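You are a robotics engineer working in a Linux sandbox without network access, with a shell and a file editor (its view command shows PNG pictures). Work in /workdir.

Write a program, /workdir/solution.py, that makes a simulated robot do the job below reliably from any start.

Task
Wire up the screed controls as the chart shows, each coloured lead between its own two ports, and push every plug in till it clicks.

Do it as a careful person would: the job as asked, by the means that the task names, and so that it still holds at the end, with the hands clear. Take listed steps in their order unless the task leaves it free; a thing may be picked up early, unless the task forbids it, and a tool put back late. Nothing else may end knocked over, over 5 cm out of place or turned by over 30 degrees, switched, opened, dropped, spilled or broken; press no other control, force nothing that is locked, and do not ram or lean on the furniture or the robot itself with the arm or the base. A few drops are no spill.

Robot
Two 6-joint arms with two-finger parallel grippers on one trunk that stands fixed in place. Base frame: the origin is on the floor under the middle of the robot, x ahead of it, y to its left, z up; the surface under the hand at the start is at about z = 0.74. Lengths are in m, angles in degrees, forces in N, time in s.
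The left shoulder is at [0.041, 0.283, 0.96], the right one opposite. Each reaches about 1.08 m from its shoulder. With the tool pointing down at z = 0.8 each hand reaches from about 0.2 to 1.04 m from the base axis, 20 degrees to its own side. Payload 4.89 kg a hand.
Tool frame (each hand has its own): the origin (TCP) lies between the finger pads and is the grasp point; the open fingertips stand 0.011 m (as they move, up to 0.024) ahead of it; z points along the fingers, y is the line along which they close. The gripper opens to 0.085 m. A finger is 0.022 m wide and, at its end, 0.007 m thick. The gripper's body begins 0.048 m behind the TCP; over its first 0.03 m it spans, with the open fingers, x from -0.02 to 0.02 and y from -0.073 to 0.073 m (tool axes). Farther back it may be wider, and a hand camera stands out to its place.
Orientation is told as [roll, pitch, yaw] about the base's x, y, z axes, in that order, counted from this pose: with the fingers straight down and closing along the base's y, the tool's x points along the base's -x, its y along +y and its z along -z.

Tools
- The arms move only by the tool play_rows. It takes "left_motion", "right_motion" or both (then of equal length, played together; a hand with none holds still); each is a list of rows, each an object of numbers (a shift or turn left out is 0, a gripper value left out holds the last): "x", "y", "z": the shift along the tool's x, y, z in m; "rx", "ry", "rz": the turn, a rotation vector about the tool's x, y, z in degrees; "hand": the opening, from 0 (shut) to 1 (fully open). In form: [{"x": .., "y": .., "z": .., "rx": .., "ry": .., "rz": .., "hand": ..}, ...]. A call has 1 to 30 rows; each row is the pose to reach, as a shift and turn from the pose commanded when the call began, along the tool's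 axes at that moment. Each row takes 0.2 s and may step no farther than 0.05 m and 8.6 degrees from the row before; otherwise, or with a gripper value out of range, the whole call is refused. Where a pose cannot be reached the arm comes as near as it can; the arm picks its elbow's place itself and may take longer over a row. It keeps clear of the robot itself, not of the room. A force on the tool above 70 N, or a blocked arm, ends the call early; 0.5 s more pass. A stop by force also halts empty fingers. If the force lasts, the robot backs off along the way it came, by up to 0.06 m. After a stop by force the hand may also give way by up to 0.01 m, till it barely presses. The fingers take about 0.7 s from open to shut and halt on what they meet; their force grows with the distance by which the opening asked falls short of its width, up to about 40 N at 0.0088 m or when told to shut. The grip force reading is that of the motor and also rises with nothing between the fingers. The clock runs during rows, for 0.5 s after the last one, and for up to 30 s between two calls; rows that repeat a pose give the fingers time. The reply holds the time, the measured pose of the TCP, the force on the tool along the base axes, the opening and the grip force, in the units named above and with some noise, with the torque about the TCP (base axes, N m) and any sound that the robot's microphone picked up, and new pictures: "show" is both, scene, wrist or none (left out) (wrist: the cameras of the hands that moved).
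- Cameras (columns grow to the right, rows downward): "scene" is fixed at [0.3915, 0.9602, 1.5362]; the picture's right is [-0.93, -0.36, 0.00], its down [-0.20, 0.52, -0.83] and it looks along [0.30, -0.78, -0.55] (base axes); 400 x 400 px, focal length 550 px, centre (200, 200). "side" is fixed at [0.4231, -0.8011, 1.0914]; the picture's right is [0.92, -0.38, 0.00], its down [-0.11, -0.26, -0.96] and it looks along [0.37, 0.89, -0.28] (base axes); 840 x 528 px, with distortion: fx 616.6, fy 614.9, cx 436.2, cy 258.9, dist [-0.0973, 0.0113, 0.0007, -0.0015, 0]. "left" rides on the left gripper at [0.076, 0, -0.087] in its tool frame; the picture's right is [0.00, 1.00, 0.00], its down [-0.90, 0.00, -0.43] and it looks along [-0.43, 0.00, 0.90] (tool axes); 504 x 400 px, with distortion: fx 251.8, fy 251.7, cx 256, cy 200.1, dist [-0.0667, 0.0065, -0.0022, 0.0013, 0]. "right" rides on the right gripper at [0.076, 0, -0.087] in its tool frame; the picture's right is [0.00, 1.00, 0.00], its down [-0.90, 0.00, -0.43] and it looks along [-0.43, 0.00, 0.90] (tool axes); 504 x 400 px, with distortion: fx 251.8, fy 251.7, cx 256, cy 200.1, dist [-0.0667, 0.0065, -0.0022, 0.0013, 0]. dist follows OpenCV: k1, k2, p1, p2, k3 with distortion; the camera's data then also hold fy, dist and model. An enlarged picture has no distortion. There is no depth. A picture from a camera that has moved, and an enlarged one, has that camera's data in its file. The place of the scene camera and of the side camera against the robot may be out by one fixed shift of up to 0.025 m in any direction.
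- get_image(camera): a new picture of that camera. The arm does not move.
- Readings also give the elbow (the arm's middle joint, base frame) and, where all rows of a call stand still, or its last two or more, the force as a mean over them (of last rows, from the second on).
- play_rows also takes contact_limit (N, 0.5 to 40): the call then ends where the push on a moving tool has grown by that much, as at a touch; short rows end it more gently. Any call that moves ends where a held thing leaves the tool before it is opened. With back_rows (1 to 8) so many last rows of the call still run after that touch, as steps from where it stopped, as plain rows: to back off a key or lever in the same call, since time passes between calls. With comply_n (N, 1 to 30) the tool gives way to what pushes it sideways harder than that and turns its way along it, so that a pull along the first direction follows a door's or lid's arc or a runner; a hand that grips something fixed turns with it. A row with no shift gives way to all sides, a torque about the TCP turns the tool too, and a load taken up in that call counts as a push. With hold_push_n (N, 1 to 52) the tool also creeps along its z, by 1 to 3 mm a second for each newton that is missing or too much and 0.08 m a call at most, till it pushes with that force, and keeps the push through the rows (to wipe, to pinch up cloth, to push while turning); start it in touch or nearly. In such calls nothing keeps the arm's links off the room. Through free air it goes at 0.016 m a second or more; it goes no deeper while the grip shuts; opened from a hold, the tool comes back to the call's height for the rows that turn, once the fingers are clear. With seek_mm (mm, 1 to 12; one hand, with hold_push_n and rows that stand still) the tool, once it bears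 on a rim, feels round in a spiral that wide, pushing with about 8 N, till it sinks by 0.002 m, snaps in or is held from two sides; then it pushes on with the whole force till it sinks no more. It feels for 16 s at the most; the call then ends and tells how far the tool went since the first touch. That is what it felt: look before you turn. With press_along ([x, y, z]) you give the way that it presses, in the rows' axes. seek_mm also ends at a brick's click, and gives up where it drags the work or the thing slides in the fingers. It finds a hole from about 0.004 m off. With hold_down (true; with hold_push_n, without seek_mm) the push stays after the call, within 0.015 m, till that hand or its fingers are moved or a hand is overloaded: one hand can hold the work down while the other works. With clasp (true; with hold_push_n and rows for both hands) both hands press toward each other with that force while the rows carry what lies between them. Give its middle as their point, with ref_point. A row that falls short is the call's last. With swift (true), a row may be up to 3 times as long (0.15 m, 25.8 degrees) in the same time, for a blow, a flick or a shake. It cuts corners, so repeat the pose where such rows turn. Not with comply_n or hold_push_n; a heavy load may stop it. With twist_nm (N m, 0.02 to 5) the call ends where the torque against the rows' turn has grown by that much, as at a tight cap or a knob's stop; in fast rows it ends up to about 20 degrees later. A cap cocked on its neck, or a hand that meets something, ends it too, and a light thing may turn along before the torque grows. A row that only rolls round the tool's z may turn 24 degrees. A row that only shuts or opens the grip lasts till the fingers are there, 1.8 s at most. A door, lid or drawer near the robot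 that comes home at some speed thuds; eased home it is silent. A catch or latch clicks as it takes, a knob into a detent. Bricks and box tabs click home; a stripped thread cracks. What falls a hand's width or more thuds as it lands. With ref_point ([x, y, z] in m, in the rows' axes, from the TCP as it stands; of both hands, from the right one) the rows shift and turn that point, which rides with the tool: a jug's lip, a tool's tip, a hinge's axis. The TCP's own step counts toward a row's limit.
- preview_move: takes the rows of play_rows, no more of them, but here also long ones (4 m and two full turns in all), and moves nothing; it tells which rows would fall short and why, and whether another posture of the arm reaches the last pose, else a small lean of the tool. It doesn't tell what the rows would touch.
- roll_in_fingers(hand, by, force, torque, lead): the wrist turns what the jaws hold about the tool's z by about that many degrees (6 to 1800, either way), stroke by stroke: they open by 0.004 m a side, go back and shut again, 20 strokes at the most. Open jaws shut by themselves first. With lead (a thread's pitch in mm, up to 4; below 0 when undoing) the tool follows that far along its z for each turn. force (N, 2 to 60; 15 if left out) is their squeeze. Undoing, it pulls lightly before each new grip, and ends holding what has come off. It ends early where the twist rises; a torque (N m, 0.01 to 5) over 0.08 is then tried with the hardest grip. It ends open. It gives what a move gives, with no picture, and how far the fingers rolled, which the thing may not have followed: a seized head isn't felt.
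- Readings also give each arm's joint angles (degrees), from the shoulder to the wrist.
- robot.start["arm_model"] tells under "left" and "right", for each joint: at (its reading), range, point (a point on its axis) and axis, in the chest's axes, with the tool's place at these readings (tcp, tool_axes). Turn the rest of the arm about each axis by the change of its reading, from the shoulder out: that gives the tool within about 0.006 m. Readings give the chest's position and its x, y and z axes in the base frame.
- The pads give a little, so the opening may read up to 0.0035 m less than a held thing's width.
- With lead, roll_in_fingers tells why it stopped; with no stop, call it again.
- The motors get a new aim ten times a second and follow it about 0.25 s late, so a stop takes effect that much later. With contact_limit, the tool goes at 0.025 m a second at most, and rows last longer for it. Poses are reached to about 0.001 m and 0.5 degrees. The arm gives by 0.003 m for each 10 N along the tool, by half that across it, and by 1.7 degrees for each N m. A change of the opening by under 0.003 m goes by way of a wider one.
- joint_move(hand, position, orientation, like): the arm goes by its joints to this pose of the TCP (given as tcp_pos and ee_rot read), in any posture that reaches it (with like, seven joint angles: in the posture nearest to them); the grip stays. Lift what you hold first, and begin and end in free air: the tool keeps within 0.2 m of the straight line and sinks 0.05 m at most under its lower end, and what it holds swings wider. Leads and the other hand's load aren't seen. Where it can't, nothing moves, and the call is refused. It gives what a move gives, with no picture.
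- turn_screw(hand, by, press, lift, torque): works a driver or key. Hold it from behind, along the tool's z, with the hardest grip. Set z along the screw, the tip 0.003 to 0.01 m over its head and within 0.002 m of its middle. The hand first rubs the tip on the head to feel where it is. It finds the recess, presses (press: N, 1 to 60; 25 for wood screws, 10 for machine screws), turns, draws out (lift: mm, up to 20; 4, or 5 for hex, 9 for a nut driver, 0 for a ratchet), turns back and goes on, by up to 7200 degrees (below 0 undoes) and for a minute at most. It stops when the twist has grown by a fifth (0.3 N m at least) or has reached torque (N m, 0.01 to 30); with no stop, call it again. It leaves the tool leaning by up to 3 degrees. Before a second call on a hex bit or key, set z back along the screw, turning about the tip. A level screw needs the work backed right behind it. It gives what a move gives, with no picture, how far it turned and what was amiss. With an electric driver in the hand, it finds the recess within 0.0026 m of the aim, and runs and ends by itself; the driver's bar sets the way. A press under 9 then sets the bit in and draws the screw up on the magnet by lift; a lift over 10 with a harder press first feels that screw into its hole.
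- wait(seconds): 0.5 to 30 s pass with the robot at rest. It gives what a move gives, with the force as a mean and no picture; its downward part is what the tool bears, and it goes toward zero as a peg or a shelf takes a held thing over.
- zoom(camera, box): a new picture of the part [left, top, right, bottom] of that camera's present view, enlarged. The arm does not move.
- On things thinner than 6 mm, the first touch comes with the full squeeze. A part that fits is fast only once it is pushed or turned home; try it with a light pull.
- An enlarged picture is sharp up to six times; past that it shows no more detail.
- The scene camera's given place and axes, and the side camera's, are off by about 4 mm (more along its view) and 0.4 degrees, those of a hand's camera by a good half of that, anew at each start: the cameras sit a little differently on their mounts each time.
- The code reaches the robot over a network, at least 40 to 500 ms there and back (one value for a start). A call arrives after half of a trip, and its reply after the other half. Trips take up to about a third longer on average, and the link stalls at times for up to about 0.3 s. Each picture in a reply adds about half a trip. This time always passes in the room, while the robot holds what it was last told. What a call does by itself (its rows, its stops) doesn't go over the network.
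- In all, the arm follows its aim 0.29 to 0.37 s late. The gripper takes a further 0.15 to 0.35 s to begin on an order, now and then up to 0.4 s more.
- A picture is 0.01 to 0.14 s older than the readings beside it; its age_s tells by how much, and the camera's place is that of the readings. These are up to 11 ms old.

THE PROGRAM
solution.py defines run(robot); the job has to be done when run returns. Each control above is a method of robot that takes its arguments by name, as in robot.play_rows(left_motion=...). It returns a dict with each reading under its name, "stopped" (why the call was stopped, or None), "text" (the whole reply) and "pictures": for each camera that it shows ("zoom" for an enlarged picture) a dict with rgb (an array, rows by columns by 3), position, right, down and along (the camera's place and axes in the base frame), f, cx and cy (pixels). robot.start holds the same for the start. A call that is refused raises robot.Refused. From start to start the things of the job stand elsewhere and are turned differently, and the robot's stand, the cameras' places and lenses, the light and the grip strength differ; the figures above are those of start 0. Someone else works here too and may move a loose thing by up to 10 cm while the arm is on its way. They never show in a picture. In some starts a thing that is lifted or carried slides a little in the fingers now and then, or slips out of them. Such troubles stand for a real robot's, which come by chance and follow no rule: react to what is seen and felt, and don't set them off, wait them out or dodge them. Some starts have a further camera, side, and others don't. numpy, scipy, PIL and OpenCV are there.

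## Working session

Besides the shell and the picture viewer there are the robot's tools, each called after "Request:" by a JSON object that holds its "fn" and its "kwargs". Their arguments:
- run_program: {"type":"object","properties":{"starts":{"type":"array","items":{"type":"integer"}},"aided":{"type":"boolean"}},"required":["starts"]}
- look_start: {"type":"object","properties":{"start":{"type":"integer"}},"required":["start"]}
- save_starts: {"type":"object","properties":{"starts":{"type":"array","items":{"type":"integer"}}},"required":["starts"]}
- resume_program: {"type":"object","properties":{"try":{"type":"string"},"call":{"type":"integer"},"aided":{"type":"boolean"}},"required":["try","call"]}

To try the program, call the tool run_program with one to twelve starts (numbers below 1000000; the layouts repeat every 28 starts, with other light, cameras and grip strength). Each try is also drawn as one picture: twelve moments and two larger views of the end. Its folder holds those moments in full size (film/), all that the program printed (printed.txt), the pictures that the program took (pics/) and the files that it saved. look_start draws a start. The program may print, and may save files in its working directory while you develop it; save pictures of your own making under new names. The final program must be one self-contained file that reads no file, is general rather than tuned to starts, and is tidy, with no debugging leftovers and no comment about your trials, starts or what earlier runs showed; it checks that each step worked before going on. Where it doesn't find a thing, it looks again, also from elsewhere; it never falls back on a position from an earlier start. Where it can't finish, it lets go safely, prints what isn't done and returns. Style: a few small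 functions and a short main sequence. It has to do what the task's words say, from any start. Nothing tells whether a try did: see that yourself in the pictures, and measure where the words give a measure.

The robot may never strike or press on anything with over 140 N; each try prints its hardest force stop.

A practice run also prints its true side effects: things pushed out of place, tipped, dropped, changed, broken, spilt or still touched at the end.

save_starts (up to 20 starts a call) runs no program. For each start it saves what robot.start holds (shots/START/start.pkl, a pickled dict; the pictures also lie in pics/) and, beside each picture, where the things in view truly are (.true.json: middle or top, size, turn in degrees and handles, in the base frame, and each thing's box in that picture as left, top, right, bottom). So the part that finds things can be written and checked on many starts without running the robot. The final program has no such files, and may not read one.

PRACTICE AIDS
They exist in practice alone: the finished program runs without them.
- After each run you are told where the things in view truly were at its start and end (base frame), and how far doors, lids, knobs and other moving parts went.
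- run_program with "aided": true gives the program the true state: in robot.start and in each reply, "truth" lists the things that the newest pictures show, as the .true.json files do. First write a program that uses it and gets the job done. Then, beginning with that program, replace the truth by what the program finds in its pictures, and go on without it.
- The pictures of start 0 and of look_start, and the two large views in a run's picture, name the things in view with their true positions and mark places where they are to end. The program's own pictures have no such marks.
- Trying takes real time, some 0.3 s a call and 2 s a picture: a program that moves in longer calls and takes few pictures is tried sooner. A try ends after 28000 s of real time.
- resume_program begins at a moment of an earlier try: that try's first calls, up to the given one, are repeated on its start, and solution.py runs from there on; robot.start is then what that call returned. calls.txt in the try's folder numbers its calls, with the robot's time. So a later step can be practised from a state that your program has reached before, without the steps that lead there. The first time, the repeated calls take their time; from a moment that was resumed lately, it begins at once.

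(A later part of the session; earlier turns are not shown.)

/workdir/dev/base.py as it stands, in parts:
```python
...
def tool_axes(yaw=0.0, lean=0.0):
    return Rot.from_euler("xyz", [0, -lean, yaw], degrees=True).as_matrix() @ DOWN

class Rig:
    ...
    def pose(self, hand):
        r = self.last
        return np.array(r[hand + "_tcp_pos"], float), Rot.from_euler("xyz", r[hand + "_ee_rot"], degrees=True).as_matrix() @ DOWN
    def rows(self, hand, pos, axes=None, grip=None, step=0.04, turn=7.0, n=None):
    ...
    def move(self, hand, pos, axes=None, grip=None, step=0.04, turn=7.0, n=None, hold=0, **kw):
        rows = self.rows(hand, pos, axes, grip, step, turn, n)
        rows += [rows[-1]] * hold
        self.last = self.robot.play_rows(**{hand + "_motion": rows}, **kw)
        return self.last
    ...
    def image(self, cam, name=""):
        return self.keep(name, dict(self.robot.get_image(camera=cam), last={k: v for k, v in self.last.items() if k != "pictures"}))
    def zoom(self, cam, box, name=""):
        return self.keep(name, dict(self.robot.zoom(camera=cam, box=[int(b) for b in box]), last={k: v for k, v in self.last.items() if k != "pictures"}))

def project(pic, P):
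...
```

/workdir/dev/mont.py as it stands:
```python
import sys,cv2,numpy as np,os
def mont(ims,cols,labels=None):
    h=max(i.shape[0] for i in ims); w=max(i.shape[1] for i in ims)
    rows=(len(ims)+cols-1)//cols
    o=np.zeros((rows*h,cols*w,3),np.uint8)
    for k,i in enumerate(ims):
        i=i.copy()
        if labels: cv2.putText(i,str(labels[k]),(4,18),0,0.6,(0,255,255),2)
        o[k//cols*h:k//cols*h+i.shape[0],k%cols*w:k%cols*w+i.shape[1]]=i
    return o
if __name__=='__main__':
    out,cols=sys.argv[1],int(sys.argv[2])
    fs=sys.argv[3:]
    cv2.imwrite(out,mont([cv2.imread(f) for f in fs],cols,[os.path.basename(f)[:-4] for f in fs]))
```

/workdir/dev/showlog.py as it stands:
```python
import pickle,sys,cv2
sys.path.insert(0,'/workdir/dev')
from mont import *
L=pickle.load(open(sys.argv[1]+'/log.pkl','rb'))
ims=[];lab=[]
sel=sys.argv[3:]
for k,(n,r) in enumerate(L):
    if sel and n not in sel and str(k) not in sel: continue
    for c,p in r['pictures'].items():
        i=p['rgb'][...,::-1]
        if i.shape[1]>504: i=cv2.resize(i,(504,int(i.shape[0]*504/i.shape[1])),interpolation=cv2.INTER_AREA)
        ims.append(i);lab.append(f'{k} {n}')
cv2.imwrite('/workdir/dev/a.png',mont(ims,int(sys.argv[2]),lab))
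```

View /workdir/dev/a.png

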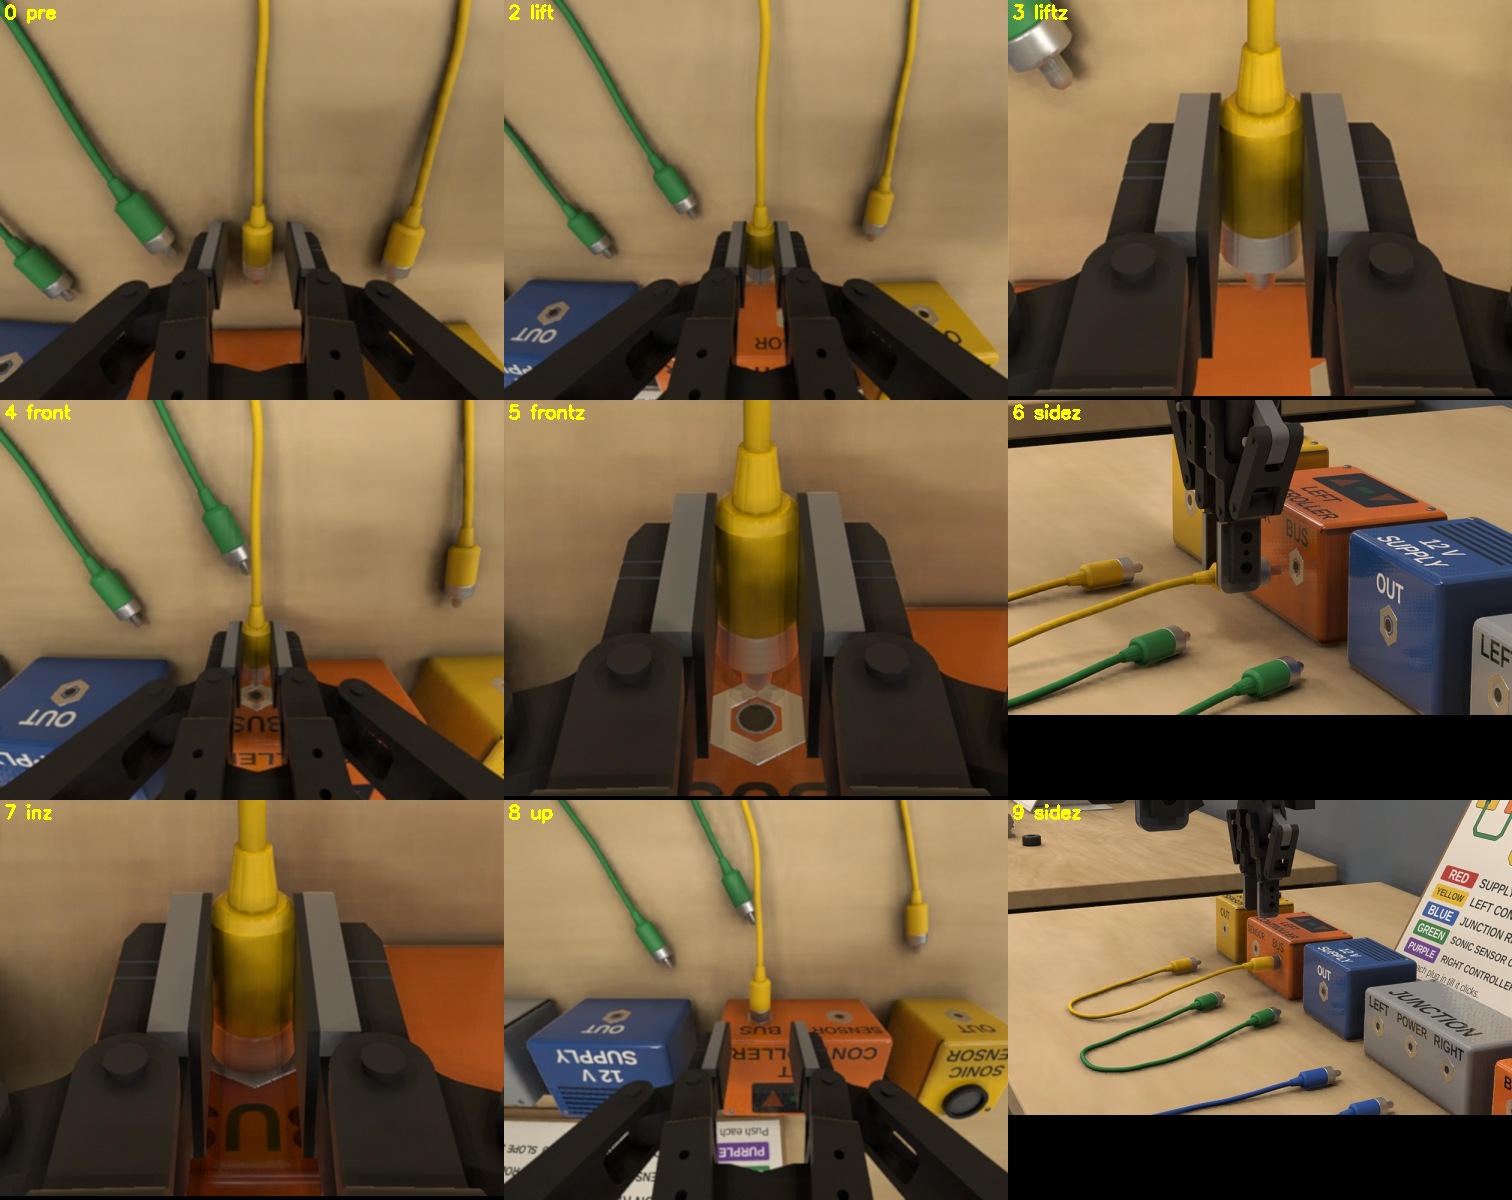

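```bash
cd /workdir; sed -n 14,28p runs/005_start0/calls.txt; cat >> dev/base.py <<'E'

def brief(r, h, tag=""):
    extra = [l[:230] for l in r["text"].split("\n") if not l.startswith(("left_", "right_", "chest", "clock", "left joints", "right joints", "stopped"))]
    print(tag, r["clock"], r[h + "_tcp_pos"], r[h + "_ee_rot"], "F", r[h + "_force"], "T", r[h + "_wrist_torque"], "w", r[h + "_width"], r[h + "_gripper_force"], (r["stopped"] or "")[:70], extra)
E
cat dev/base.py > solution.py; cat >> solution.py <<'E'

def run(robot):
    g = Rig(robot)
    h = "left"
    A = tool_axes(0, 0)
    C = np.array([0.853, 0.2198, 0.7950])
    for dy, dz in [(1.5, 0), (2.5, 0), (3.5, 0), (5, 0), (0, 2), (0, 3.5), (0, -2), (0, -3.5)]:
        Q = C + [0, dy * 1e-3, dz * 1e-3]
        g.move(h, Q, A)
        r = g.move(h, Q, A)
        y0 = r["left_tcp_pos"]
        brief(g.move(h, Q + [0.0135, 0, 0], A, n=5, contact_limit=9), h, f"{dy},{dz} from {y0}")
        p, _ = g.pose(h)
        brief(g.move(h, p - [0.014, 0, 0], A, n=3), h, "   back")
    Q = C + [0.004, 0.001, 0.0045]
    g.move(h, Q, A)
    brief(g.move(h, Q + [0.0135, 0, 0], A, n=5, contact_limit=3), h, "touch")
    g.last = r = robot.play_rows(left_motion=[{}] * 3, hold_push_n=20, seek_mm=6, press_along=[-1, 0, 0])
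    print(r["text"])
    g.zoom(h, [206, 190, 306, 320], "inz")
    for k in range(14):
        r = robot.play_rows(left_motion=[{"x": 0.002}] * 2)
        g.last = r
        brief(r, h, f"pull{k}")
        if r["left_tcp_pos"][0] < 0.862:
            break
    g.zoom(h, [206, 190, 306, 320], "outz")
E
```

```text
14 32.5 s get_image
15 34.5 s play_rows
16 34.7 s get_image
17 36.1 s play_rows
18 36.4 s get_image
19 36.8 s zoom
20 38.2 s play_rows
21 39.3 s play_rows
22 39.5 s get_image
23 39.9 s zoom
24 40.2 s zoom
25 41.8 s play_rows
26 43.3 s play_rows
27 44.8 s play_rows
28 46.2 s play_rows
```

Request:
{"fn": "resume_program", "kwargs": {"try": "runs/005_start0", "call": 21}}

```text
start 0: the program ran to its end; ended at 101 s after 42 calls; force stops 0; side effects: sc yellow lead b is still touched; picture: runs/006_start0/film.png
truly, at the start (base frame, m): red lead middle [0.668, -0.222, 0.743]; red plug middle [0.733, -0.122, 0.747], turned -52.0 degrees; red plug middle [0.78, -0.182, 0.747], turned -52.0 degrees; yellow lead middle [0.708, 0.3, 0.743]; yellow plug middle [0.821, 0.336, 0.747], turned -91.0 degrees; yellow plug middle [0.82, 0.26, 0.747], turned -91.0 degrees; blue lead middle [0.709, -0.071, 0.743]; blue plug middle [0.818, -0.024, 0.747], turned -84.0 degrees; blue plug middle [0.826, -0.099, 0.747], turned -84.0 degrees; green lead middle [0.721, 0.12, 0.743]; green plug middle [0.805, 0.205, 0.747], turned -63.0 degrees; green plug middle [0.839, 0.137, 0.747], turned -63.0 degrees; purple lead middle [0.719, -0.371, 0.743]; purple plug middle [0.817, -0.303, 0.747], turned -74.0 degrees; purple plug middle [0.838, -0.376, 0.747], turned -74.0 degrees
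truly, at the end (base frame, m): red lead middle [0.668, -0.222, 0.743]; red plug middle [0.733, -0.122, 0.747], turned -52.0 degrees; red plug middle [0.78, -0.182, 0.747], turned -52.0 degrees; yellow lead middle [0.739, 0.25, 0.752]; yellow plug middle [0.826, 0.339, 0.748], turned -69.0 degrees; yellow plug middle [0.865, 0.22, 0.776], turned -90.0 degrees; blue lead middle [0.709, -0.071, 0.743]; blue plug middle [0.818, -0.024, 0.747], turned -84.0 degrees; blue plug middle [0.826, -0.099, 0.747], turned -84.0 degrees; green lead middle [0.721, 0.12, 0.743]; green plug middle [0.805, 0.205, 0.747], turned -63.0 degrees; green plug middle [0.839, 0.137, 0.747], turned -63.0 degrees; purple lead middle [0.719, -0.371, 0.743]; purple plug middle [0.817, -0.303, 0.747], turned -74.0 degrees; purple plug middle [0.838, -0.376, 0.747], turned -74.0 degrees; hook-up chart middle [1.132, 0.037, 0.878], turned -87.0 degrees
0, -0.1] T [-0.02, -0.03, 0.01] w 0.0149 39.9  []
0,-2 from [0.8526, 0.22, 0.7932] 74.7 [0.8642, 0.2201, 0.7942] [-0.1, -0.2, 0.1] F [3.2, 0.9, 1.2] T [0.04, -0.09, -0.01] w 0.0149 39.9 stopped in row 5 (left hand): the force on the tool changed by as much []
   back 76.1 [0.8488, 0.2207, 0.7934] [0.3, -0.1, -0.3] F [-0.9, 0.1, -0.4] T [0.03, -0.04, -0.02] w 0.0149 40.0  []
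0,-3.5 from [0.8534, 0.2202, 0.7916] 80.3 [0.8617, 0.2197, 0.7936] [0.5, -0.3, 0.1] F [1.1, 0.6, 2.4] T [0.01, -0.04, 0.01] w 0.0149 40.0 stopped in row 5 (left hand): the force on the tool changed by as much []
   back 81.7 [0.8459, 0.2199, 0.792] [-0.2, 0.5, 0.1] F [-0.6, 0.3, -0.6] T [0.0, -0.03, -0.04] w 0.0149 40.5  []
touch 84.3 [0.8611, 0.2202, 0.801] [0.0, 0.1, 0.1] F [-1.4, -0.4, -0.7] T [-0.01, 0.01, -0.06] w 0.0149 40.2 stopped in row 4 (left hand): the force on the tool changed by as much []
clock: 93.2
left_tcp_pos: [0.8713, 0.2199, 0.7956]
left_ee_rot: [-0.5, 3.2, -0.1]
left_force: [-2.3, -0.5, -0.2]
left_mean force: [-8.38, 0.16, 0.18]
left_wrist_torque: [0.01, -0.08, 0.0]
left_width: 0.0149
left_gripper_force: 39.7
left_joint angles: [4.4, 60.0, 0.0, 49.4, 106.2, 89.3, 4.3]
left_elbow: [0.426, 0.386, 1.1726]
right_tcp_pos: [0.5838, -0.3009, 1.0308]
right_ee_rot: [0.0, 0.0, 0.0]
right_force: [-0.2, 0.0, 0.4]
right_mean force: [-0.03, 0.0, -0.01]
right_wrist_torque: [-0.01, 0.04, -0.02]
right_width: 0.0851
right_gripper_force: 0.0
right_joint angles: [-1.6, 6.0, 0.0, 100.3, 106.3, 90.0, -1.6]
right_elbow: [0.1052, -0.4147, 1.3826]
left joints allow a turn about the tool's z of: [180.0, -170.0]
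the left tool went since the first touch: [0.01, -0.0001, -0.0053]
chest position: [-0.0001, 0.0001, 0.9598]
chest axes: [[1.0, -0.0001, 0.0], [0.0001, 1.0, 0.0], [0.0, 0.0, 1.0]]
heard: snap
stopped in row 3 (left hand): it sank and bears again, or is held from two sides; the commanded pose is now the measured one
pull0 94.9 [0.8712, 0.2199, 0.7956] [-0.5, 3.1, -0.1] F [2.7, 0.3, 0.3] T [0.02, -0.07, 0.03] w 0.0149 39.8  []
pull1 96.2 [0.8709, 0.22, 0.7955] [-0.6, 2.8, -0.1] F [8.8, -0.6, -1.6] T [-0.02, -0.17, -0.04] w 0.0149 40.4  []
pull2 97.5 [0.8685, 0.2203, 0.7956] [-0.6, 2.8, -0.2] F [9.5, -0.3, -2.0] T [0.0, -0.15, -0.04] w 0.0149 39.1  []
pull3 98.7 [0.8639, 0.2203, 0.7959] [-0.6, 3.2, -0.2] F [0.1, 0.0, 0.2] T [-0.01, -0.06, 0.0] w 0.0149 40.0  ['heard: pop']
pull4 100.0 [0.8619, 0.2202, 0.7957] [-0.5, 3.1, -0.1] F [0.2, -1.1, 2.8] T [-0.02, -0.08, 0.01] w 0.0149 39.2  []
```

```bash
cd /workdir; cat $(ls -d runs/* | tail -1)/printed.txt | cut -c1-260 | head -45
```

```text
1.5,0 from [0.8528, 0.2208, 0.7955] 41.0 [0.8645, 0.2202, 0.7945] [-0.1, 0.2, -0.1] F [-5.1, -1.7, 0.6] T [-0.04, 0.06, -0.05] w 0.0149 39.9  []
   back 42.5 [0.8522, 0.2215, 0.7952] [0.0, 0.0, 0.0] F [-0.4, 0.0, -0.6] T [0.01, 0.04, 0.0] w 0.0149 39.6  []
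2.5,0 from [0.8525, 0.2229, 0.7951] 46.6 [0.8645, 0.2202, 0.7945] [0.0, -0.1, -0.2] F [-6.1, -3.8, 0.7] T [-0.06, 0.09, -0.11] w 0.0149 39.9  []
   back 48.1 [0.8528, 0.222, 0.7948] [0.0, -0.1, 0.4] F [0.0, -0.2, -0.1] T [0.0, -0.01, 0.02] w 0.0149 40.1  []
3.5,0 from [0.8524, 0.2235, 0.7948] 52.2 [0.8647, 0.2201, 0.7948] [-0.2, 0.5, -0.1] F [-5.7, -5.3, -0.2] T [-0.09, 0.08, -0.11] w 0.0149 39.5  []
   back 53.6 [0.8528, 0.2228, 0.7952] [0.4, -0.2, 0.4] F [0.3, 0.2, 0.0] T [0.0, 0.01, 0.0] w 0.0149 39.4  []
5,0 from [0.8523, 0.2246, 0.7949] 57.8 [0.8611, 0.2238, 0.7955] [0.1, 0.2, -0.1] F [-1.5, -0.3, 0.1] T [-0.03, 0.06, -0.02] w 0.0149 40.0 stopped in row 5 (left hand): the force on the tool changed by as much []
   back 59.2 [0.8469, 0.2247, 0.7945] [-0.1, -0.4, 0.2] F [-0.4, 0.1, -0.3] T [0.0, -0.01, 0.01] w 0.0149 40.1  []
0,2 from [0.8533, 0.2201, 0.7978] 63.2 [0.8645, 0.2197, 0.7954] [0.4, 0.3, 0.0] F [-5.5, 0.8, -2.3] T [0.03, 0.13, 0.08] w 0.0149 39.3  []
   back 64.8 [0.8531, 0.2206, 0.7971] [-0.3, -0.4, 0.0] F [0.8, -0.1, -1.3] T [-0.01, -0.01, 0.0] w 0.0149 39.6  []
0,3.5 from [0.8521, 0.2201, 0.7987] 68.9 [0.8614, 0.2193, 0.7991] [0.1, 0.7, 0.0] F [-2.5, 0.4, -0.2] T [-0.01, 0.01, 0.0] w 0.0149 40.0 stopped in row 5 (left hand): the force on the tool changed by as much []
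   back 70.4 [0.8475, 0.2191, 0.7984] [-0.5, -0.7, 0.0] F [0.6, 0.0, -0.1] T [-0.02, -0.03, 0.01] w 0.0149 39.9  []
0,-2 from [0.8526, 0.22, 0.7932] 74.7 [0.8642, 0.2201, 0.7942] [-0.1, -0.2, 0.1] F [3.2, 0.9, 1.2] T [0.04, -0.09, -0.01] w 0.0149 39.9 stopped in row 5 (left hand): the force on the tool changed by as much []
   back 76.1 [0.8488, 0.2207, 0.7934] [0.3, -0.1, -0.3] F [-0.9, 0.1, -0.4] T [0.03, -0.04, -0.02] w 0.0149 40.0  []
0,-3.5 from [0.8534, 0.2202, 0.7916] 80.3 [0.8617, 0.2197, 0.7936] [0.5, -0.3, 0.1] F [1.1, 0.6, 2.4] T [0.01, -0.04, 0.01] w 0.0149 40.0 stopped in row 5 (left hand): the force on the tool changed by as much []
   back 81.7 [0.8459, 0.2199, 0.792] [-0.2, 0.5, 0.1] F [-0.6, 0.3, -0.6] T [0.0, -0.03, -0.04] w 0.0149 40.5  []
touch 84.3 [0.8611, 0.2202, 0.801] [0.0, 0.1, 0.1] F [-1.4, -0.4, -0.7] T [-0.01, 0.01, -0.06] w 0.0149 40.2 stopped in row 4 (left hand): the force on the tool changed by as much []
clock: 93.2
left_tcp_pos: [0.8713, 0.2199, 0.7956]
left_ee_rot: [-0.5, 3.2, -0.1]
left_force: [-2.3, -0.5, -0.2]
left_mean force: [-8.38, 0.16, 0.18]
left_wrist_torque: [0.01, -0.08, 0.0]
left_width: 0.0149
left_gripper_force: 39.7
left_joint angles: [4.4, 60.0, 0.0, 49.4, 106.2, 89.3, 4.3]
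left_elbow: [0.426, 0.386, 1.1726]
right_tcp_pos: [0.5838, -0.3009, 1.0308]
right_ee_rot: [0.0, 0.0, 0.0]
right_force: [-0.2, 0.0, 0.4]
right_mean force: [-0.03, 0.0, -0.01]
right_wrist_torque: [-0.01, 0.04, -0.02]
right_width: 0.0851
right_gripper_force: 0.0
right_joint angles: [-1.6, 6.0, 0.0, 100.3, 106.3, 90.0, -1.6]
right_elbow: [0.1052, -0.4147, 1.3826]
left joints allow a turn about the tool's z of: [180.0, -170.0]
the left tool went since the first touch: [0.01, -0.0001, -0.0053]
chest position: [-0.0001, 0.0001, 0.9598]
chest axes: [[1.0, -0.0001, 0.0], [0.0001, 1.0, 0.0], [0.0, 0.0, 1.0]]
heard: snap
stopped in row 3 (left hand): it sank and bears again, or is held from two sides; the commanded pose is now the measured one
pull0 94.9 [0.8712, 0.2199, 0.7956] [-0.5, 3.1, -0.1] F [2.7, 0.3, 0.3] T [0.02, -0.07, 0.03] w 0.0149 39.8  []
pull1 96.2 [0.8709, 0.22, 0.7955] [-0.6, 2.8, -0.1] F [8.8, -0.6, -1.6] T [-0.02, -0.17, -0.04] w 0.0149 40.4  []
pull2 97.5 [0.8685, 0.2203, 0.7956] [-0.6, 2.8, -0.2] F [9.5, -0.3, -2.0] T [0.0, -0.15, -0.04] w 0.0149 39.1  []
```

```bash
cd /workdir; cat dev/base.py > solution.py; cat >> solution.py <<'E'

def both(g, targets):
    n = max(len(g.rows(h, *t)) for h, t in targets.items())
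    g.last = g.robot.play_rows(**{h + "_motion": g.rows(h, *t, n=n) for h, t in targets.items()})

def run(robot):
    g = Rig(robot)
    both(g, {"left": ([0.76, 0.2, 0.98], tool_axes(0, 50)), "right": ([0.76, -0.2, 0.98], tool_axes(0, 50))})
    for h, s in (("left", 1), ("right", -1)):
        pic = g.image(h, "front_" + h)["pictures"][h]
        for y in (0.33, 0.1):
            u, v = project(pic, [0.89, s * y, 0.776])[0]
            g.zoom(h, [max(0, u - 105), max(0, v - 80), min(504, u + 105), v + 80], "ports_" + h)
        u, v = project(pic, [1.13, 0, 0.9])[0]
        g.zoom(h, [max(0, u - 125), max(0, v - 100), min(504, u + 125), v + 100], "chart_" + h)
    both(g, {"left": ([0.73, 0.22, 1.0], tool_axes(0, 0)), "right": ([0.73, -0.22, 1.0], tool_axes(0, 0))})
    for h, s in (("left", 1), ("right", -1)):
        g.image(h, "top_" + h)
        g.zoom(h, [90, 0, 422, 260], "topz_" + h)
E
```

```text
(no output)
```

Request:
{"fn": "run_program", "kwargs": {"starts": [1,3,5,7,8,11,14,15,17,20,21,22], "aided": true}}

```text
start 1: the program ran to its end; ended at 11 s after 14 calls; force stops 0; side effects: none; picture: runs/007_start1/film.png
truly, at the start (base frame, m): red lead middle [0.728, 0.07, 0.743]; red plug middle [0.844, 0.097, 0.747], turned -96.0 degrees; red plug middle [0.836, 0.021, 0.747], turned -95.0 degrees; yellow lead middle [0.619, 0.38, 0.743]; yellow plug middle [0.714, 0.453, 0.747], turned -71.0 degrees; yellow plug middle [0.738, 0.382, 0.747], turned -71.0 degrees; blue lead middle [0.647, 0.072, 0.744]; blue plug middle [0.754, 0.123, 0.747], turned -85.0 degrees; blue plug middle [0.764, 0.05, 0.748], turned -83.0 degrees; green lead middle [0.658, 0.19, 0.743]; green plug middle [0.738, 0.28, 0.747], turned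 -60.0 degrees; green plug middle [0.775, 0.214, 0.747], turned -60.0 degrees; purple lead middle [0.611, -0.134, 0.743]; purple plug middle [0.73, -0.136, 0.747], turned -110.0 degrees; purple plug middle [0.704, -0.207, 0.747], turned -110.0 degrees
truly, at the end (base frame, m): red lead middle [0.728, 0.07, 0.743]; red plug middle [0.844, 0.097, 0.747], turned -96.0 degrees; red plug middle [0.836, 0.021, 0.747], turned -95.0 degrees; yellow lead middle [0.619, 0.38, 0.743]; yellow plug middle [0.714, 0.453, 0.747], turned -71.0 degrees; yellow plug middle [0.738, 0.382, 0.747], turned -71.0 degrees; blue lead middle [0.647, 0.072, 0.744]; blue plug middle [0.754, 0.123, 0.747], turned -85.0 degrees; blue plug middle [0.764, 0.05, 0.748], turned -83.0 degrees; green lead middle [0.658, 0.19, 0.743]; green plug middle [0.738, 0.28, 0.747], turned -60.0 degrees; green plug middle [0.775, 0.214, 0.747], turned -60.0 degrees; purple lead middle [0.611, -0.134, 0.743]; purple plug middle [0.73, -0.136, 0.747], turned -110.0 degrees; purple plug middle [0.704, -0.207, 0.747], turned -110.0 degrees

start 3: the program ran to its end; ended at 6 s after 14 calls; force stops 0; side effects: none; picture: runs/007_start3/film.png
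truly, at the start (base frame, m): red lead middle [0.626, -0.082, 0.743]; red plug middle [0.724, -0.015, 0.747], turned -74.0 degrees; red plug middle [0.745, -0.088, 0.747], turned -74.0 degrees; yellow lead middle [0.681, 0.369, 0.743]; yellow plug middle [0.795, 0.333, 0.747], turned -126.0 degrees; yellow plug middle [0.749, 0.272, 0.747], turned -126.0 degrees; blue lead middle [0.691, -0.019, 0.744]; blue plug middle [0.794, 0.042, 0.747], turned -78.0 degrees; blue plug middle [0.81, -0.033, 0.747], turned -78.0 degrees; green lead middle [0.641, 0.086, 0.743]; green plug middle [0.723, 0.172, 0.747], turned -63.0 degrees; green plug middle [0.758, 0.105, 0.747], turned -63.0 degrees; purple lead middle [0.714, -0.243, 0.743]; purple plug middle [0.823, -0.193, 0.747], turned -84.0 degrees; purple plug middle [0.83, -0.269, 0.747], turned -84.0 degrees
truly, at the end (base frame, m): red lead middle [0.626, -0.082, 0.743]; red plug middle [0.724, -0.015, 0.747], turned -74.0 degrees; red plug middle [0.745, -0.088, 0.747], turned -74.0 degrees; yellow lead middle [0.681, 0.369, 0.743]; yellow plug middle [0.795, 0.333, 0.747], turned -126.0 degrees; yellow plug middle [0.749, 0.272, 0.747], turned -126.0 degrees; blue lead middle [0.691, -0.019, 0.744]; blue plug middle [0.794, 0.042, 0.747], turned -78.0 degrees; blue plug middle [0.81, -0.033, 0.747], turned -78.0 degrees; green lead middle [0.641, 0.086, 0.743]; green plug middle [0.723, 0.172, 0.747], turned -63.0 degrees; green plug middle [0.758, 0.105, 0.747], turned -63.0 degrees; purple lead middle [0.714, -0.243, 0.743]; purple plug middle [0.823, -0.193, 0.747], turned -84.0 degrees; purple plug middle [0.83, -0.269, 0.747], turned -84.0 degrees

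start 5: the program ran to its end; ended at 9 s after 14 calls; force stops 0; side effects: none; picture: runs/007_start5/film.png
truly, at the start (base frame, m): red lead middle [0.727, -0.135, 0.743]; red plug middle [0.841, -0.1, 0.747], turned -92.0 degrees; red plug middle [0.839, -0.176, 0.747], turned -92.0 degrees; yellow lead middle [0.706, 0.185, 0.744]; yellow plug middle [0.818, 0.227, 0.747], turned -89.0 degrees; yellow plug middle [0.82, 0.151, 0.747], turned -88.0 degrees; blue lead middle [0.677, 0.048, 0.743]; blue plug middle [0.796, 0.047, 0.747], turned -109.0 degrees; blue plug middle [0.771, -0.025, 0.747], turned -109.0 degrees; green lead middle [0.72, 0.159, 0.743]; green plug middle [0.836, 0.192, 0.747], turned -92.0 degrees; green plug middle [0.831, 0.117, 0.747], turned -93.0 degrees; purple lead middle [0.611, -0.266, 0.743]; purple plug middle [0.73, -0.26, 0.747], turned -106.0 degrees; purple plug middle [0.709, -0.332, 0.747], turned -106.0 degrees
truly, at the end (base frame, m): red lead middle [0.727, -0.135, 0.743]; red plug middle [0.841, -0.1, 0.747], turned -92.0 degrees; red plug middle [0.839, -0.176, 0.747], turned -92.0 degrees; yellow lead middle [0.706, 0.185, 0.744]; yellow plug middle [0.818, 0.227, 0.747], turned -89.0 degrees; yellow plug middle [0.82, 0.151, 0.747], turned -88.0 degrees; blue lead middle [0.677, 0.048, 0.743]; blue plug middle [0.796, 0.047, 0.747], turned -109.0 degrees; blue plug middle [0.771, -0.025, 0.747], turned -109.0 degrees; green lead middle [0.72, 0.159, 0.743]; green plug middle [0.836, 0.192, 0.747], turned -92.0 degrees; green plug middle [0.831, 0.117, 0.747], turned -93.0 degrees; purple lead middle [0.611, -0.266, 0.743]; purple plug middle [0.73, -0.26, 0.747], turned -106.0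 degrees; purple plug middle [0.709, -0.332, 0.747], turned -106.0 degrees

start 7: the program ran to its end; ended at 9 s after 14 calls; force stops 0; side effects: none; picture: runs/007_start7/film.png
truly, at the start (base frame, m): red lead middle [0.653, -0.096, 0.745]; red plug middle [0.74, -0.014, 0.748], turned -64.0 degrees; red plug middle [0.772, -0.084, 0.747], turned -66.0 degrees; yellow lead middle [0.673, 0.348, 0.743]; yellow plug middle [0.793, 0.351, 0.747], turned -108.0 degrees; yellow plug middle [0.77, 0.278, 0.747], turned -108.0 degrees; blue lead middle [0.725, -0.04, 0.743]; blue plug middle [0.815, 0.038, 0.747], turned -68.0 degrees; blue plug middle [0.844, -0.033, 0.747], turned -68.0 degrees; green lead middle [0.65, 0.202, 0.743]; green plug middle [0.769, 0.21, 0.747], turned -105.0 degrees; green plug middle [0.749, 0.137, 0.747], turned -105.0 degrees; purple lead middle [0.728, -0.325, 0.743]; purple plug middle [0.807, -0.235, 0.747], turned -60.0 degrees; purple plug middle [0.845, -0.3, 0.747], turned -60.0 degrees
truly, at the end (base frame, m): red lead middle [0.653, -0.096, 0.745]; red plug middle [0.74, -0.014, 0.748], turned -64.0 degrees; red plug middle [0.772, -0.084, 0.747], turned -66.0 degrees; yellow lead middle [0.673, 0.348, 0.743]; yellow plug middle [0.793, 0.351, 0.747], turned -108.0 degrees; yellow plug middle [0.77, 0.278, 0.747], turned -108.0 degrees; blue lead middle [0.725, -0.04, 0.743]; blue plug middle [0.815, 0.038, 0.747], turned -68.0 degrees; blue plug middle [0.844, -0.033, 0.747], turned -68.0 degrees; green lead middle [0.65, 0.202, 0.743]; green plug middle [0.769, 0.21, 0.747], turned -105.0 degrees; green plug middle [0.749, 0.137, 0.747], turned -105.0 degrees; purple lead middle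 [0.728, -0.325, 0.743]; purple plug middle [0.807, -0.235, 0.747], turned -60.0 degrees; purple plug middle [0.845, -0.3, 0.747], turned -60.0 degrees

start 8: the program ran to its end; ended at 7 s after 14 calls; force stops 0; side effects: none; picture: runs/007_start8/film.png
truly, at the start (base frame, m): red lead middle [0.701, -0.019, 0.743]; red plug middle [0.819, 0.004, 0.747], turned -98.0 degrees; red plug middle [0.806, -0.071, 0.747], turned -96.0 degrees; yellow lead middle [0.629, 0.366, 0.743]; yellow plug middle [0.715, 0.449, 0.747], turned -65.0 degrees; yellow plug middle [0.747, 0.38, 0.747], turned -65.0 degrees; blue lead middle [0.641, 0.007, 0.745]; blue plug middle [0.767, 0.036, 0.747], turned -90.0 degrees; blue plug middle [0.739, -0.046, 0.747], turned -93.0 degrees; green lead middle [0.719, 0.101, 0.743]; green plug middle [0.813, 0.175, 0.747], turned -69.0 degrees; green plug middle [0.839, 0.104, 0.747], turned -70.0 degrees; purple lead middle [0.64, -0.112, 0.743]; purple plug middle [0.757, -0.138, 0.747], turned -121.0 degrees; purple plug middle [0.718, -0.203, 0.747], turned -121.0 degrees
truly, at the end (base frame, m): red lead middle [0.701, -0.019, 0.743]; red plug middle [0.819, 0.004, 0.747], turned -98.0 degrees; red plug middle [0.806, -0.071, 0.747], turned -96.0 degrees; yellow lead middle [0.629, 0.366, 0.743]; yellow plug middle [0.715, 0.449, 0.747], turned -65.0 degrees; yellow plug middle [0.747, 0.38, 0.747], turned -65.0 degrees; blue lead middle [0.641, 0.007, 0.745]; blue plug middle [0.767, 0.036, 0.747], turned -90.0 degrees; blue plug middle [0.739, -0.046, 0.747], turned -93.0 degrees; green lead middle [0.719, 0.101, 0.743]; green plug middle [0.813, 0.175, 0.747], turned -69.0 degrees; green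 plug middle [0.839, 0.104, 0.747], turned -70.0 degrees; purple lead middle [0.64, -0.112, 0.743]; purple plug middle [0.757, -0.138, 0.747], turned -121.0 degrees; purple plug middle [0.718, -0.203, 0.747], turned -121.0 degrees

start 11: the program ran to its end; ended at 7 s after 14 calls; force stops 0; side effects: none; picture: runs/007_start11/film.png
truly, at the start (base frame, m): red lead middle [0.688, -0.168, 0.743]; red plug middle [0.786, -0.102, 0.747], turned -75.0 degrees; red plug middle [0.806, -0.175, 0.747], turned -75.0 degrees; yellow lead middle [0.611, 0.208, 0.743]; yellow plug middle [0.707, 0.279, 0.747], turned -72.0 degrees; yellow plug middle [0.73, 0.207, 0.747], turned -72.0 degrees; blue lead middle [0.663, 0.095, 0.743]; blue plug middle [0.781, 0.114, 0.747], turned -99.0 degrees; blue plug middle [0.769, 0.039, 0.747], turned -99.0 degrees; green lead middle [0.725, 0.223, 0.745]; green plug middle [0.844, 0.248, 0.747], turned -104.0 degrees; green plug middle [0.826, 0.174, 0.747], turned -103.0 degrees; purple lead middle [0.695, -0.317, 0.743]; purple plug middle [0.801, -0.262, 0.747], turned -81.0 degrees; purple plug middle [0.812, -0.337, 0.747], turned -81.0 degrees
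truly, at the end (base frame, m): red lead middle [0.688, -0.168, 0.743]; red plug middle [0.786, -0.102, 0.747], turned -75.0 degrees; red plug middle [0.806, -0.175, 0.747], turned -75.0 degrees; yellow lead middle [0.611, 0.208, 0.743]; yellow plug middle [0.707, 0.279, 0.747], turned -72.0 degrees; yellow plug middle [0.73, 0.207, 0.747], turned -72.0 degrees; blue lead middle [0.663, 0.095, 0.743]; blue plug middle [0.781, 0.114, 0.747], turned -99.0 degrees; blue plug middle [0.769, 0.039, 0.747], turned -99.0 degrees; green lead middle [0.725, 0.223, 0.745]; green plug middle [0.844, 0.248, 0.747], turned -104.0 degrees; green plug middle [0.826, 0.174, 0.747], turned -103.0 degrees; purple lead middle [0.695, -0.317, 0.743]; purple plug middle [0.801, -0.262, 0.747], turned -81.0 degrees; purple plug middle [0.812, -0.337, 0.747], turned -81.0 degrees

start 14: the program ran to its end; ended at 7 s after 14 calls; force stops 0; side effects: none; picture: runs/007_start14/film.png
truly, at the start (base frame, m): red lead middle [0.64, -0.069, 0.745]; red plug middle [0.735, 0.0, 0.748], turned -77.0 degrees; red plug middle [0.762, -0.079, 0.747], turned -76.0 degrees; yellow lead middle [0.605, 0.407, 0.743]; yellow plug middle [0.721, 0.433, 0.747], turned -96.0 degrees; yellow plug middle [0.713, 0.356, 0.748], turned -97.0 degrees; blue lead middle [0.717, 0.003, 0.743]; blue plug middle [0.822, 0.059, 0.747], turned -80.0 degrees; blue plug middle [0.834, -0.016, 0.747], turned -80.0 degrees; green lead middle [0.709, 0.329, 0.743]; green plug middle [0.827, 0.311, 0.747], turned -117.0 degrees; green plug middle [0.792, 0.243, 0.747], turned -117.0 degrees; purple lead middle [0.701, -0.204, 0.743]; purple plug middle [0.82, -0.217, 0.747], turned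 -115.0 degrees; purple plug middle [0.788, -0.286, 0.747], turned -115.0 degrees
truly, at the end (base frame, m): red lead middle [0.64, -0.069, 0.745]; red plug middle [0.735, 0.0, 0.748], turned -77.0 degrees; red plug middle [0.762, -0.079, 0.747], turned -76.0 degrees; yellow lead middle [0.605, 0.407, 0.743]; yellow plug middle [0.721, 0.433, 0.747], turned -96.0 degrees; yellow plug middle [0.713, 0.356, 0.748], turned -97.0 degrees; blue lead middle [0.717, 0.003, 0.743]; blue plug middle [0.822, 0.059, 0.747], turned -80.0 degrees; blue plug middle [0.834, -0.016, 0.747], turned -80.0 degrees; green lead middle [0.709, 0.329, 0.743]; green plug middle [0.827, 0.311, 0.747], turned -117.0 degrees; green plug middle [0.792, 0.243, 0.747], turned -117.0 degrees; purple lead middle [0.701, -0.204, 0.743]; purple plug middle [0.82, -0.217, 0.747], turned -115.0 degrees; purple plug middle [0.788, -0.286, 0.747], turned -115.0 degrees

start 15: the program ran to its end; ended at 6 s after 14 calls; force stops 0; side effects: none; picture: runs/007_start15/film.png
truly, at the start (base frame, m): red lead middle [0.697, -0.292, 0.743]; red plug middle [0.791, -0.218, 0.747], turned -69.0 degrees; red plug middle [0.815, -0.288, 0.747], turned -70.0 degrees; yellow lead middle [0.682, 0.267, 0.743]; yellow plug middle [0.799, 0.241, 0.747], turned -121.0 degrees; yellow plug middle [0.759, 0.176, 0.747], turned -121.0 degrees; blue lead middle [0.718, -0.071, 0.743]; blue plug middle [0.84, -0.076, 0.747], turned -116.0 degrees; blue plug middle [0.807, -0.144, 0.747], turned -116.0 degrees; green lead middle [0.634, 0.017, 0.743]; green plug middle [0.748, 0.052, 0.747], turned -92.0 degrees; green plug middle [0.746, -0.023, 0.747], turned -92.0 degrees;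 purple lead middle [0.703, -0.415, 0.746]; purple plug middle [0.807, -0.366, 0.747], turned 123.0 degrees; purple plug middle [0.8, -0.445, 0.748], turned 63.0 degrees
truly, at the end (base frame, m): red lead middle [0.697, -0.292, 0.743]; red plug middle [0.791, -0.218, 0.747], turned -69.0 degrees; red plug middle [0.815, -0.288, 0.747], turned -70.0 degrees; yellow lead middle [0.682, 0.267, 0.743]; yellow plug middle [0.799, 0.241, 0.747], turned -121.0 degrees; yellow plug middle [0.759, 0.176, 0.747], turned -121.0 degrees; blue lead middle [0.718, -0.071, 0.743]; blue plug middle [0.84, -0.076, 0.747], turned -116.0 degrees; blue plug middle [0.807, -0.144, 0.747], turned -116.0 degrees; green lead middle [0.634, 0.017, 0.743]; green plug middle [0.748, 0.052, 0.747], turned -92.0 degrees; green plug middle [0.746, -0.023, 0.747], turned -92.0 degrees; purple lead middle [0.703, -0.415, 0.746]; purple plug middle [0.807, -0.366, 0.747], turned 123.0 degrees; purple plug middle [0.8, -0.445, 0.748], turned 63.0 degrees

start 17: the program ran to its end; ended at 8 s after 14 calls; force stops 0; side effects: none; picture: runs/007_start17/film.png
truly, at the start (base frame, m): red lead middle [0.701, -0.209, 0.743]; red plug middle [0.792, -0.131, 0.747], turned -68.0 degrees; red plug middle [0.82, -0.202, 0.747], turned -68.0 degrees; yellow lead middle [0.694, 0.347, 0.743]; yellow plug middle [0.814, 0.348, 0.747], turned -108.0 degrees; yellow plug middle [0.79, 0.275, 0.747], turned -108.0 degrees; blue lead middle [0.682, 0.001, 0.744]; blue plug middle [0.8, 0.017, 0.747], turned -98.0 degrees; blue plug middle [0.787, -0.058, 0.747], turned -103.0 degrees; green lead middle [0.685, 0.093, 0.745]; green plug middle [0.756, 0.188, 0.747],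 turned -53.0 degrees; green plug middle [0.799, 0.128, 0.747], turned -58.0 degrees; purple lead middle [0.579, -0.2, 0.741]; purple plug middle [0.689, -0.155, 0.747], turned -87.0 degrees; purple plug middle [0.694, -0.231, 0.748], turned -86.0 degrees
truly, at the end (base frame, m): red lead middle [0.701, -0.209, 0.743]; red plug middle [0.792, -0.131, 0.747], turned -68.0 degrees; red plug middle [0.82, -0.202, 0.747], turned -68.0 degrees; yellow lead middle [0.694, 0.347, 0.743]; yellow plug middle [0.814, 0.348, 0.747], turned -108.0 degrees; yellow plug middle [0.79, 0.275, 0.747], turned -108.0 degrees; blue lead middle [0.682, 0.001, 0.744]; blue plug middle [0.8, 0.017, 0.747], turned -98.0 degrees; blue plug middle [0.787, -0.058, 0.747], turned -103.0 degrees; green lead middle [0.685, 0.093, 0.745]; green plug middle [0.756, 0.188, 0.747], turned -53.0 degrees; green plug middle [0.799, 0.128, 0.747], turned -58.0 degrees; purple lead middle [0.579, -0.2, 0.741]; purple plug middle [0.689, -0.155, 0.747], turned -87.0 degrees; purple plug middle [0.694, -0.231, 0.748], turned -86.0 degrees

start 20: the program ran to its end; ended at 11 s after 14 calls; force stops 0; side effects: none; picture: runs/007_start20/film.png
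truly, at the start (base frame, m): red lead middle [0.648, -0.123, 0.743]; red plug middle [0.766, -0.108, 0.747], turned -101.0 degrees; red plug middle [0.751, -0.182, 0.747], turned -101.0 degrees; yellow lead middle [0.713, 0.371, 0.743]; yellow plug middle [0.828, 0.341, 0.747], turned -124.0 degrees; yellow plug middle [0.786, 0.277, 0.747], turned -124.0 degrees; blue lead middle [0.647, 0.002, 0.743]; blue plug middle [0.766, 0.023, 0.747], turned -96.0 degrees; blue plug middle [0.752, -0.052, 0.747], turned -99.0 degrees; green lead middle [0.625, 0.051, 0.745]; green plug middle [0.692, 0.144, 0.747], turned -54.0 degrees; green plug middle [0.739, 0.092, 0.747], turned -59.0 degrees; purple lead middle [0.699, -0.326, 0.743]; purple plug middle [0.795, -0.255, 0.747], turned -73.0 degrees; purple plug middle [0.818, -0.328, 0.747], turned -73.0 degrees
truly, at the end (base frame, m): red lead middle [0.648, -0.123, 0.743]; red plug middle [0.766, -0.108, 0.747], turned -101.0 degrees; red plug middle [0.751, -0.182, 0.747], turned -101.0 degrees; yellow lead middle [0.713, 0.371, 0.743]; yellow plug middle [0.828, 0.341, 0.747], turned -124.0 degrees; yellow plug middle [0.786, 0.277, 0.747], turned -124.0 degrees; blue lead middle [0.647, 0.002, 0.743]; blue plug middle [0.766, 0.023, 0.747], turned -96.0 degrees; blue plug middle [0.752, -0.052, 0.747], turned -99.0 degrees; green lead middle [0.625, 0.051, 0.745]; green plug middle [0.692, 0.144, 0.747], turned -54.0 degrees; green plug middle [0.739, 0.092, 0.747], turned -59.0 degrees; purple lead middle [0.699, -0.326, 0.743]; purple plug middle [0.795, -0.255, 0.747], turned -73.0 degrees; purple plug middle [0.818, -0.328, 0.747], turned -73.0 degrees

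start 21: the program ran to its end; ended at 8 s after 14 calls; force stops 0; side effects: none; picture: runs/007_start21/film.png
truly, at the start (base frame, m): red lead middle [0.646, -0.227, 0.743]; red plug middle [0.73, -0.142, 0.747], turned -64.0 degrees; red plug middle [0.764, -0.21, 0.747], turned -63.0 degrees; yellow lead middle [0.719, 0.291, 0.743]; yellow plug middle [0.829, 0.336, 0.747], turned -87.0 degrees; yellow plug middle [0.834, 0.26, 0.747], turned -87.0 degrees; blue lead middle [0.718, -0.009, 0.743]; blue plug middle [0.837, -0.008, 0.747], turned -108.0 degrees; blue plug middle [0.814, -0.081, 0.747], turned -108.0 degrees; green lead middle [0.64, 0.05, 0.745]; green plug middle [0.741, 0.113, 0.747], turned -76.0 degrees; green plug middle [0.759, 0.04, 0.747], turned -78.0 degrees; purple lead middle [0.706, -0.412, 0.743]; purple plug middle [0.815, -0.364, 0.747], turned -85.0 degrees; purple plug middle [0.822, -0.44, 0.747], turned -85.0 degrees
truly, at the end (base frame, m): red lead middle [0.646, -0.227, 0.743]; red plug middle [0.73, -0.142, 0.747], turned -64.0 degrees; red plug middle [0.764, -0.21, 0.747], turned -63.0 degrees; yellow lead middle [0.719, 0.291, 0.743]; yellow plug middle [0.829, 0.336, 0.747], turned -87.0 degrees; yellow plug middle [0.834, 0.26, 0.747], turned -87.0 degrees; blue lead middle [0.718, -0.009, 0.743]; blue plug middle [0.837, -0.008, 0.747], turned -108.0 degrees; blue plug middle [0.814, -0.081, 0.747], turned -108.0 degrees; green lead middle [0.64, 0.05, 0.745]; green plug middle [0.741, 0.113, 0.747], turned -76.0 degrees; green plug middle [0.759, 0.04, 0.747], turned -78.0 degrees; purple lead middle [0.706, -0.412, 0.743]; purple plug middle [0.815, -0.364, 0.747], turned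 -85.0 degrees; purple plug middle [0.822, -0.44, 0.747], turned -85.0 degrees

start 22: the program ran to its end; ended at 6 s after 14 calls; force stops 0; side effects: none; picture: runs/007_start22/film.png
truly, at the start (base frame, m): red lead middle [0.695, 0.015, 0.743]; red plug middle [0.813, 0.006, 0.747], turned -114.0 degrees; red plug middle [0.784, -0.064, 0.747], turned -112.0 degrees; yellow lead middle [0.65, 0.462, 0.743]; yellow plug middle [0.769, 0.455, 0.747], turned -112.0 degrees; yellow plug middle [0.74, 0.385, 0.747], turned -112.0 degrees; blue lead middle [0.644, 0.105, 0.745]; blue plug middle [0.759, 0.142, 0.747], turned -87.0 degrees; blue plug middle [0.755, 0.076, 0.748], turned -87.0 degrees; green lead middle [0.621, 0.199, 0.743]; green plug middle [0.712, 0.277, 0.747], turned -68.0 degrees; green plug middle [0.74, 0.207, 0.747], turned -68.0 degrees; purple lead middle [0.71, -0.207, 0.743]; purple plug middle [0.83, -0.21, 0.747], turned -110.0 degrees; purple plug middle [0.803, -0.281, 0.747], turned -110.0 degrees
truly, at the end (base frame, m): red lead middle [0.695, 0.015, 0.743]; red plug middle [0.813, 0.006, 0.747], turned -114.0 degrees; red plug middle [0.784, -0.064, 0.747], turned -112.0 degrees; yellow lead middle [0.65, 0.462, 0.743]; yellow plug middle [0.769, 0.455, 0.747], turned -112.0 degrees; yellow plug middle [0.74, 0.385, 0.747], turned -112.0 degrees; blue lead middle [0.644, 0.105, 0.745]; blue plug middle [0.759, 0.142, 0.747], turned -87.0 degrees; blue plug middle [0.755, 0.076, 0.748], turned -87.0 degrees; green lead middle [0.621, 0.199, 0.743]; green plug middle [0.712, 0.277, 0.747], turned -68.0 degrees; green plug middle [0.74, 0.207, 0.747], turned -68.0 degrees; purple lead middle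 [0.71, -0.207, 0.743]; purple plug middle [0.83, -0.21, 0.747], turned -110.0 degrees; purple plug middle [0.803, -0.281, 0.747], turned -110.0 degrees
```

```bash
cd /workdir; ls runs; python3 dev/showlog.py runs/014_start15 4
```

```text
002_start1
004_start0
005_start0
006_start0
007_start1
007_start11
007_start14
007_start15
007_start17
007_start20
007_start21
007_start22
007_start3
007_start5
007_start7
007_start8Traceback (most recent call last):
  File "/workdir/dev/showlog.py", line 4, in <module>
    L=pickle.load(open(sys.argv[1]+'/log.pkl','rb'))
                  ~~~~^^^^^^^^^^^^^^^^^^^^^^^^^^^^^
FileNotFoundError: [Errno 2] No such file or directory: 'runs/014_start15/log.pkl'
```

```bash
cd /workdir; python3 dev/showlog.py runs/007_start15 3 0 1 2 3 7 8 9 10 11
```

```text
(no output)
```

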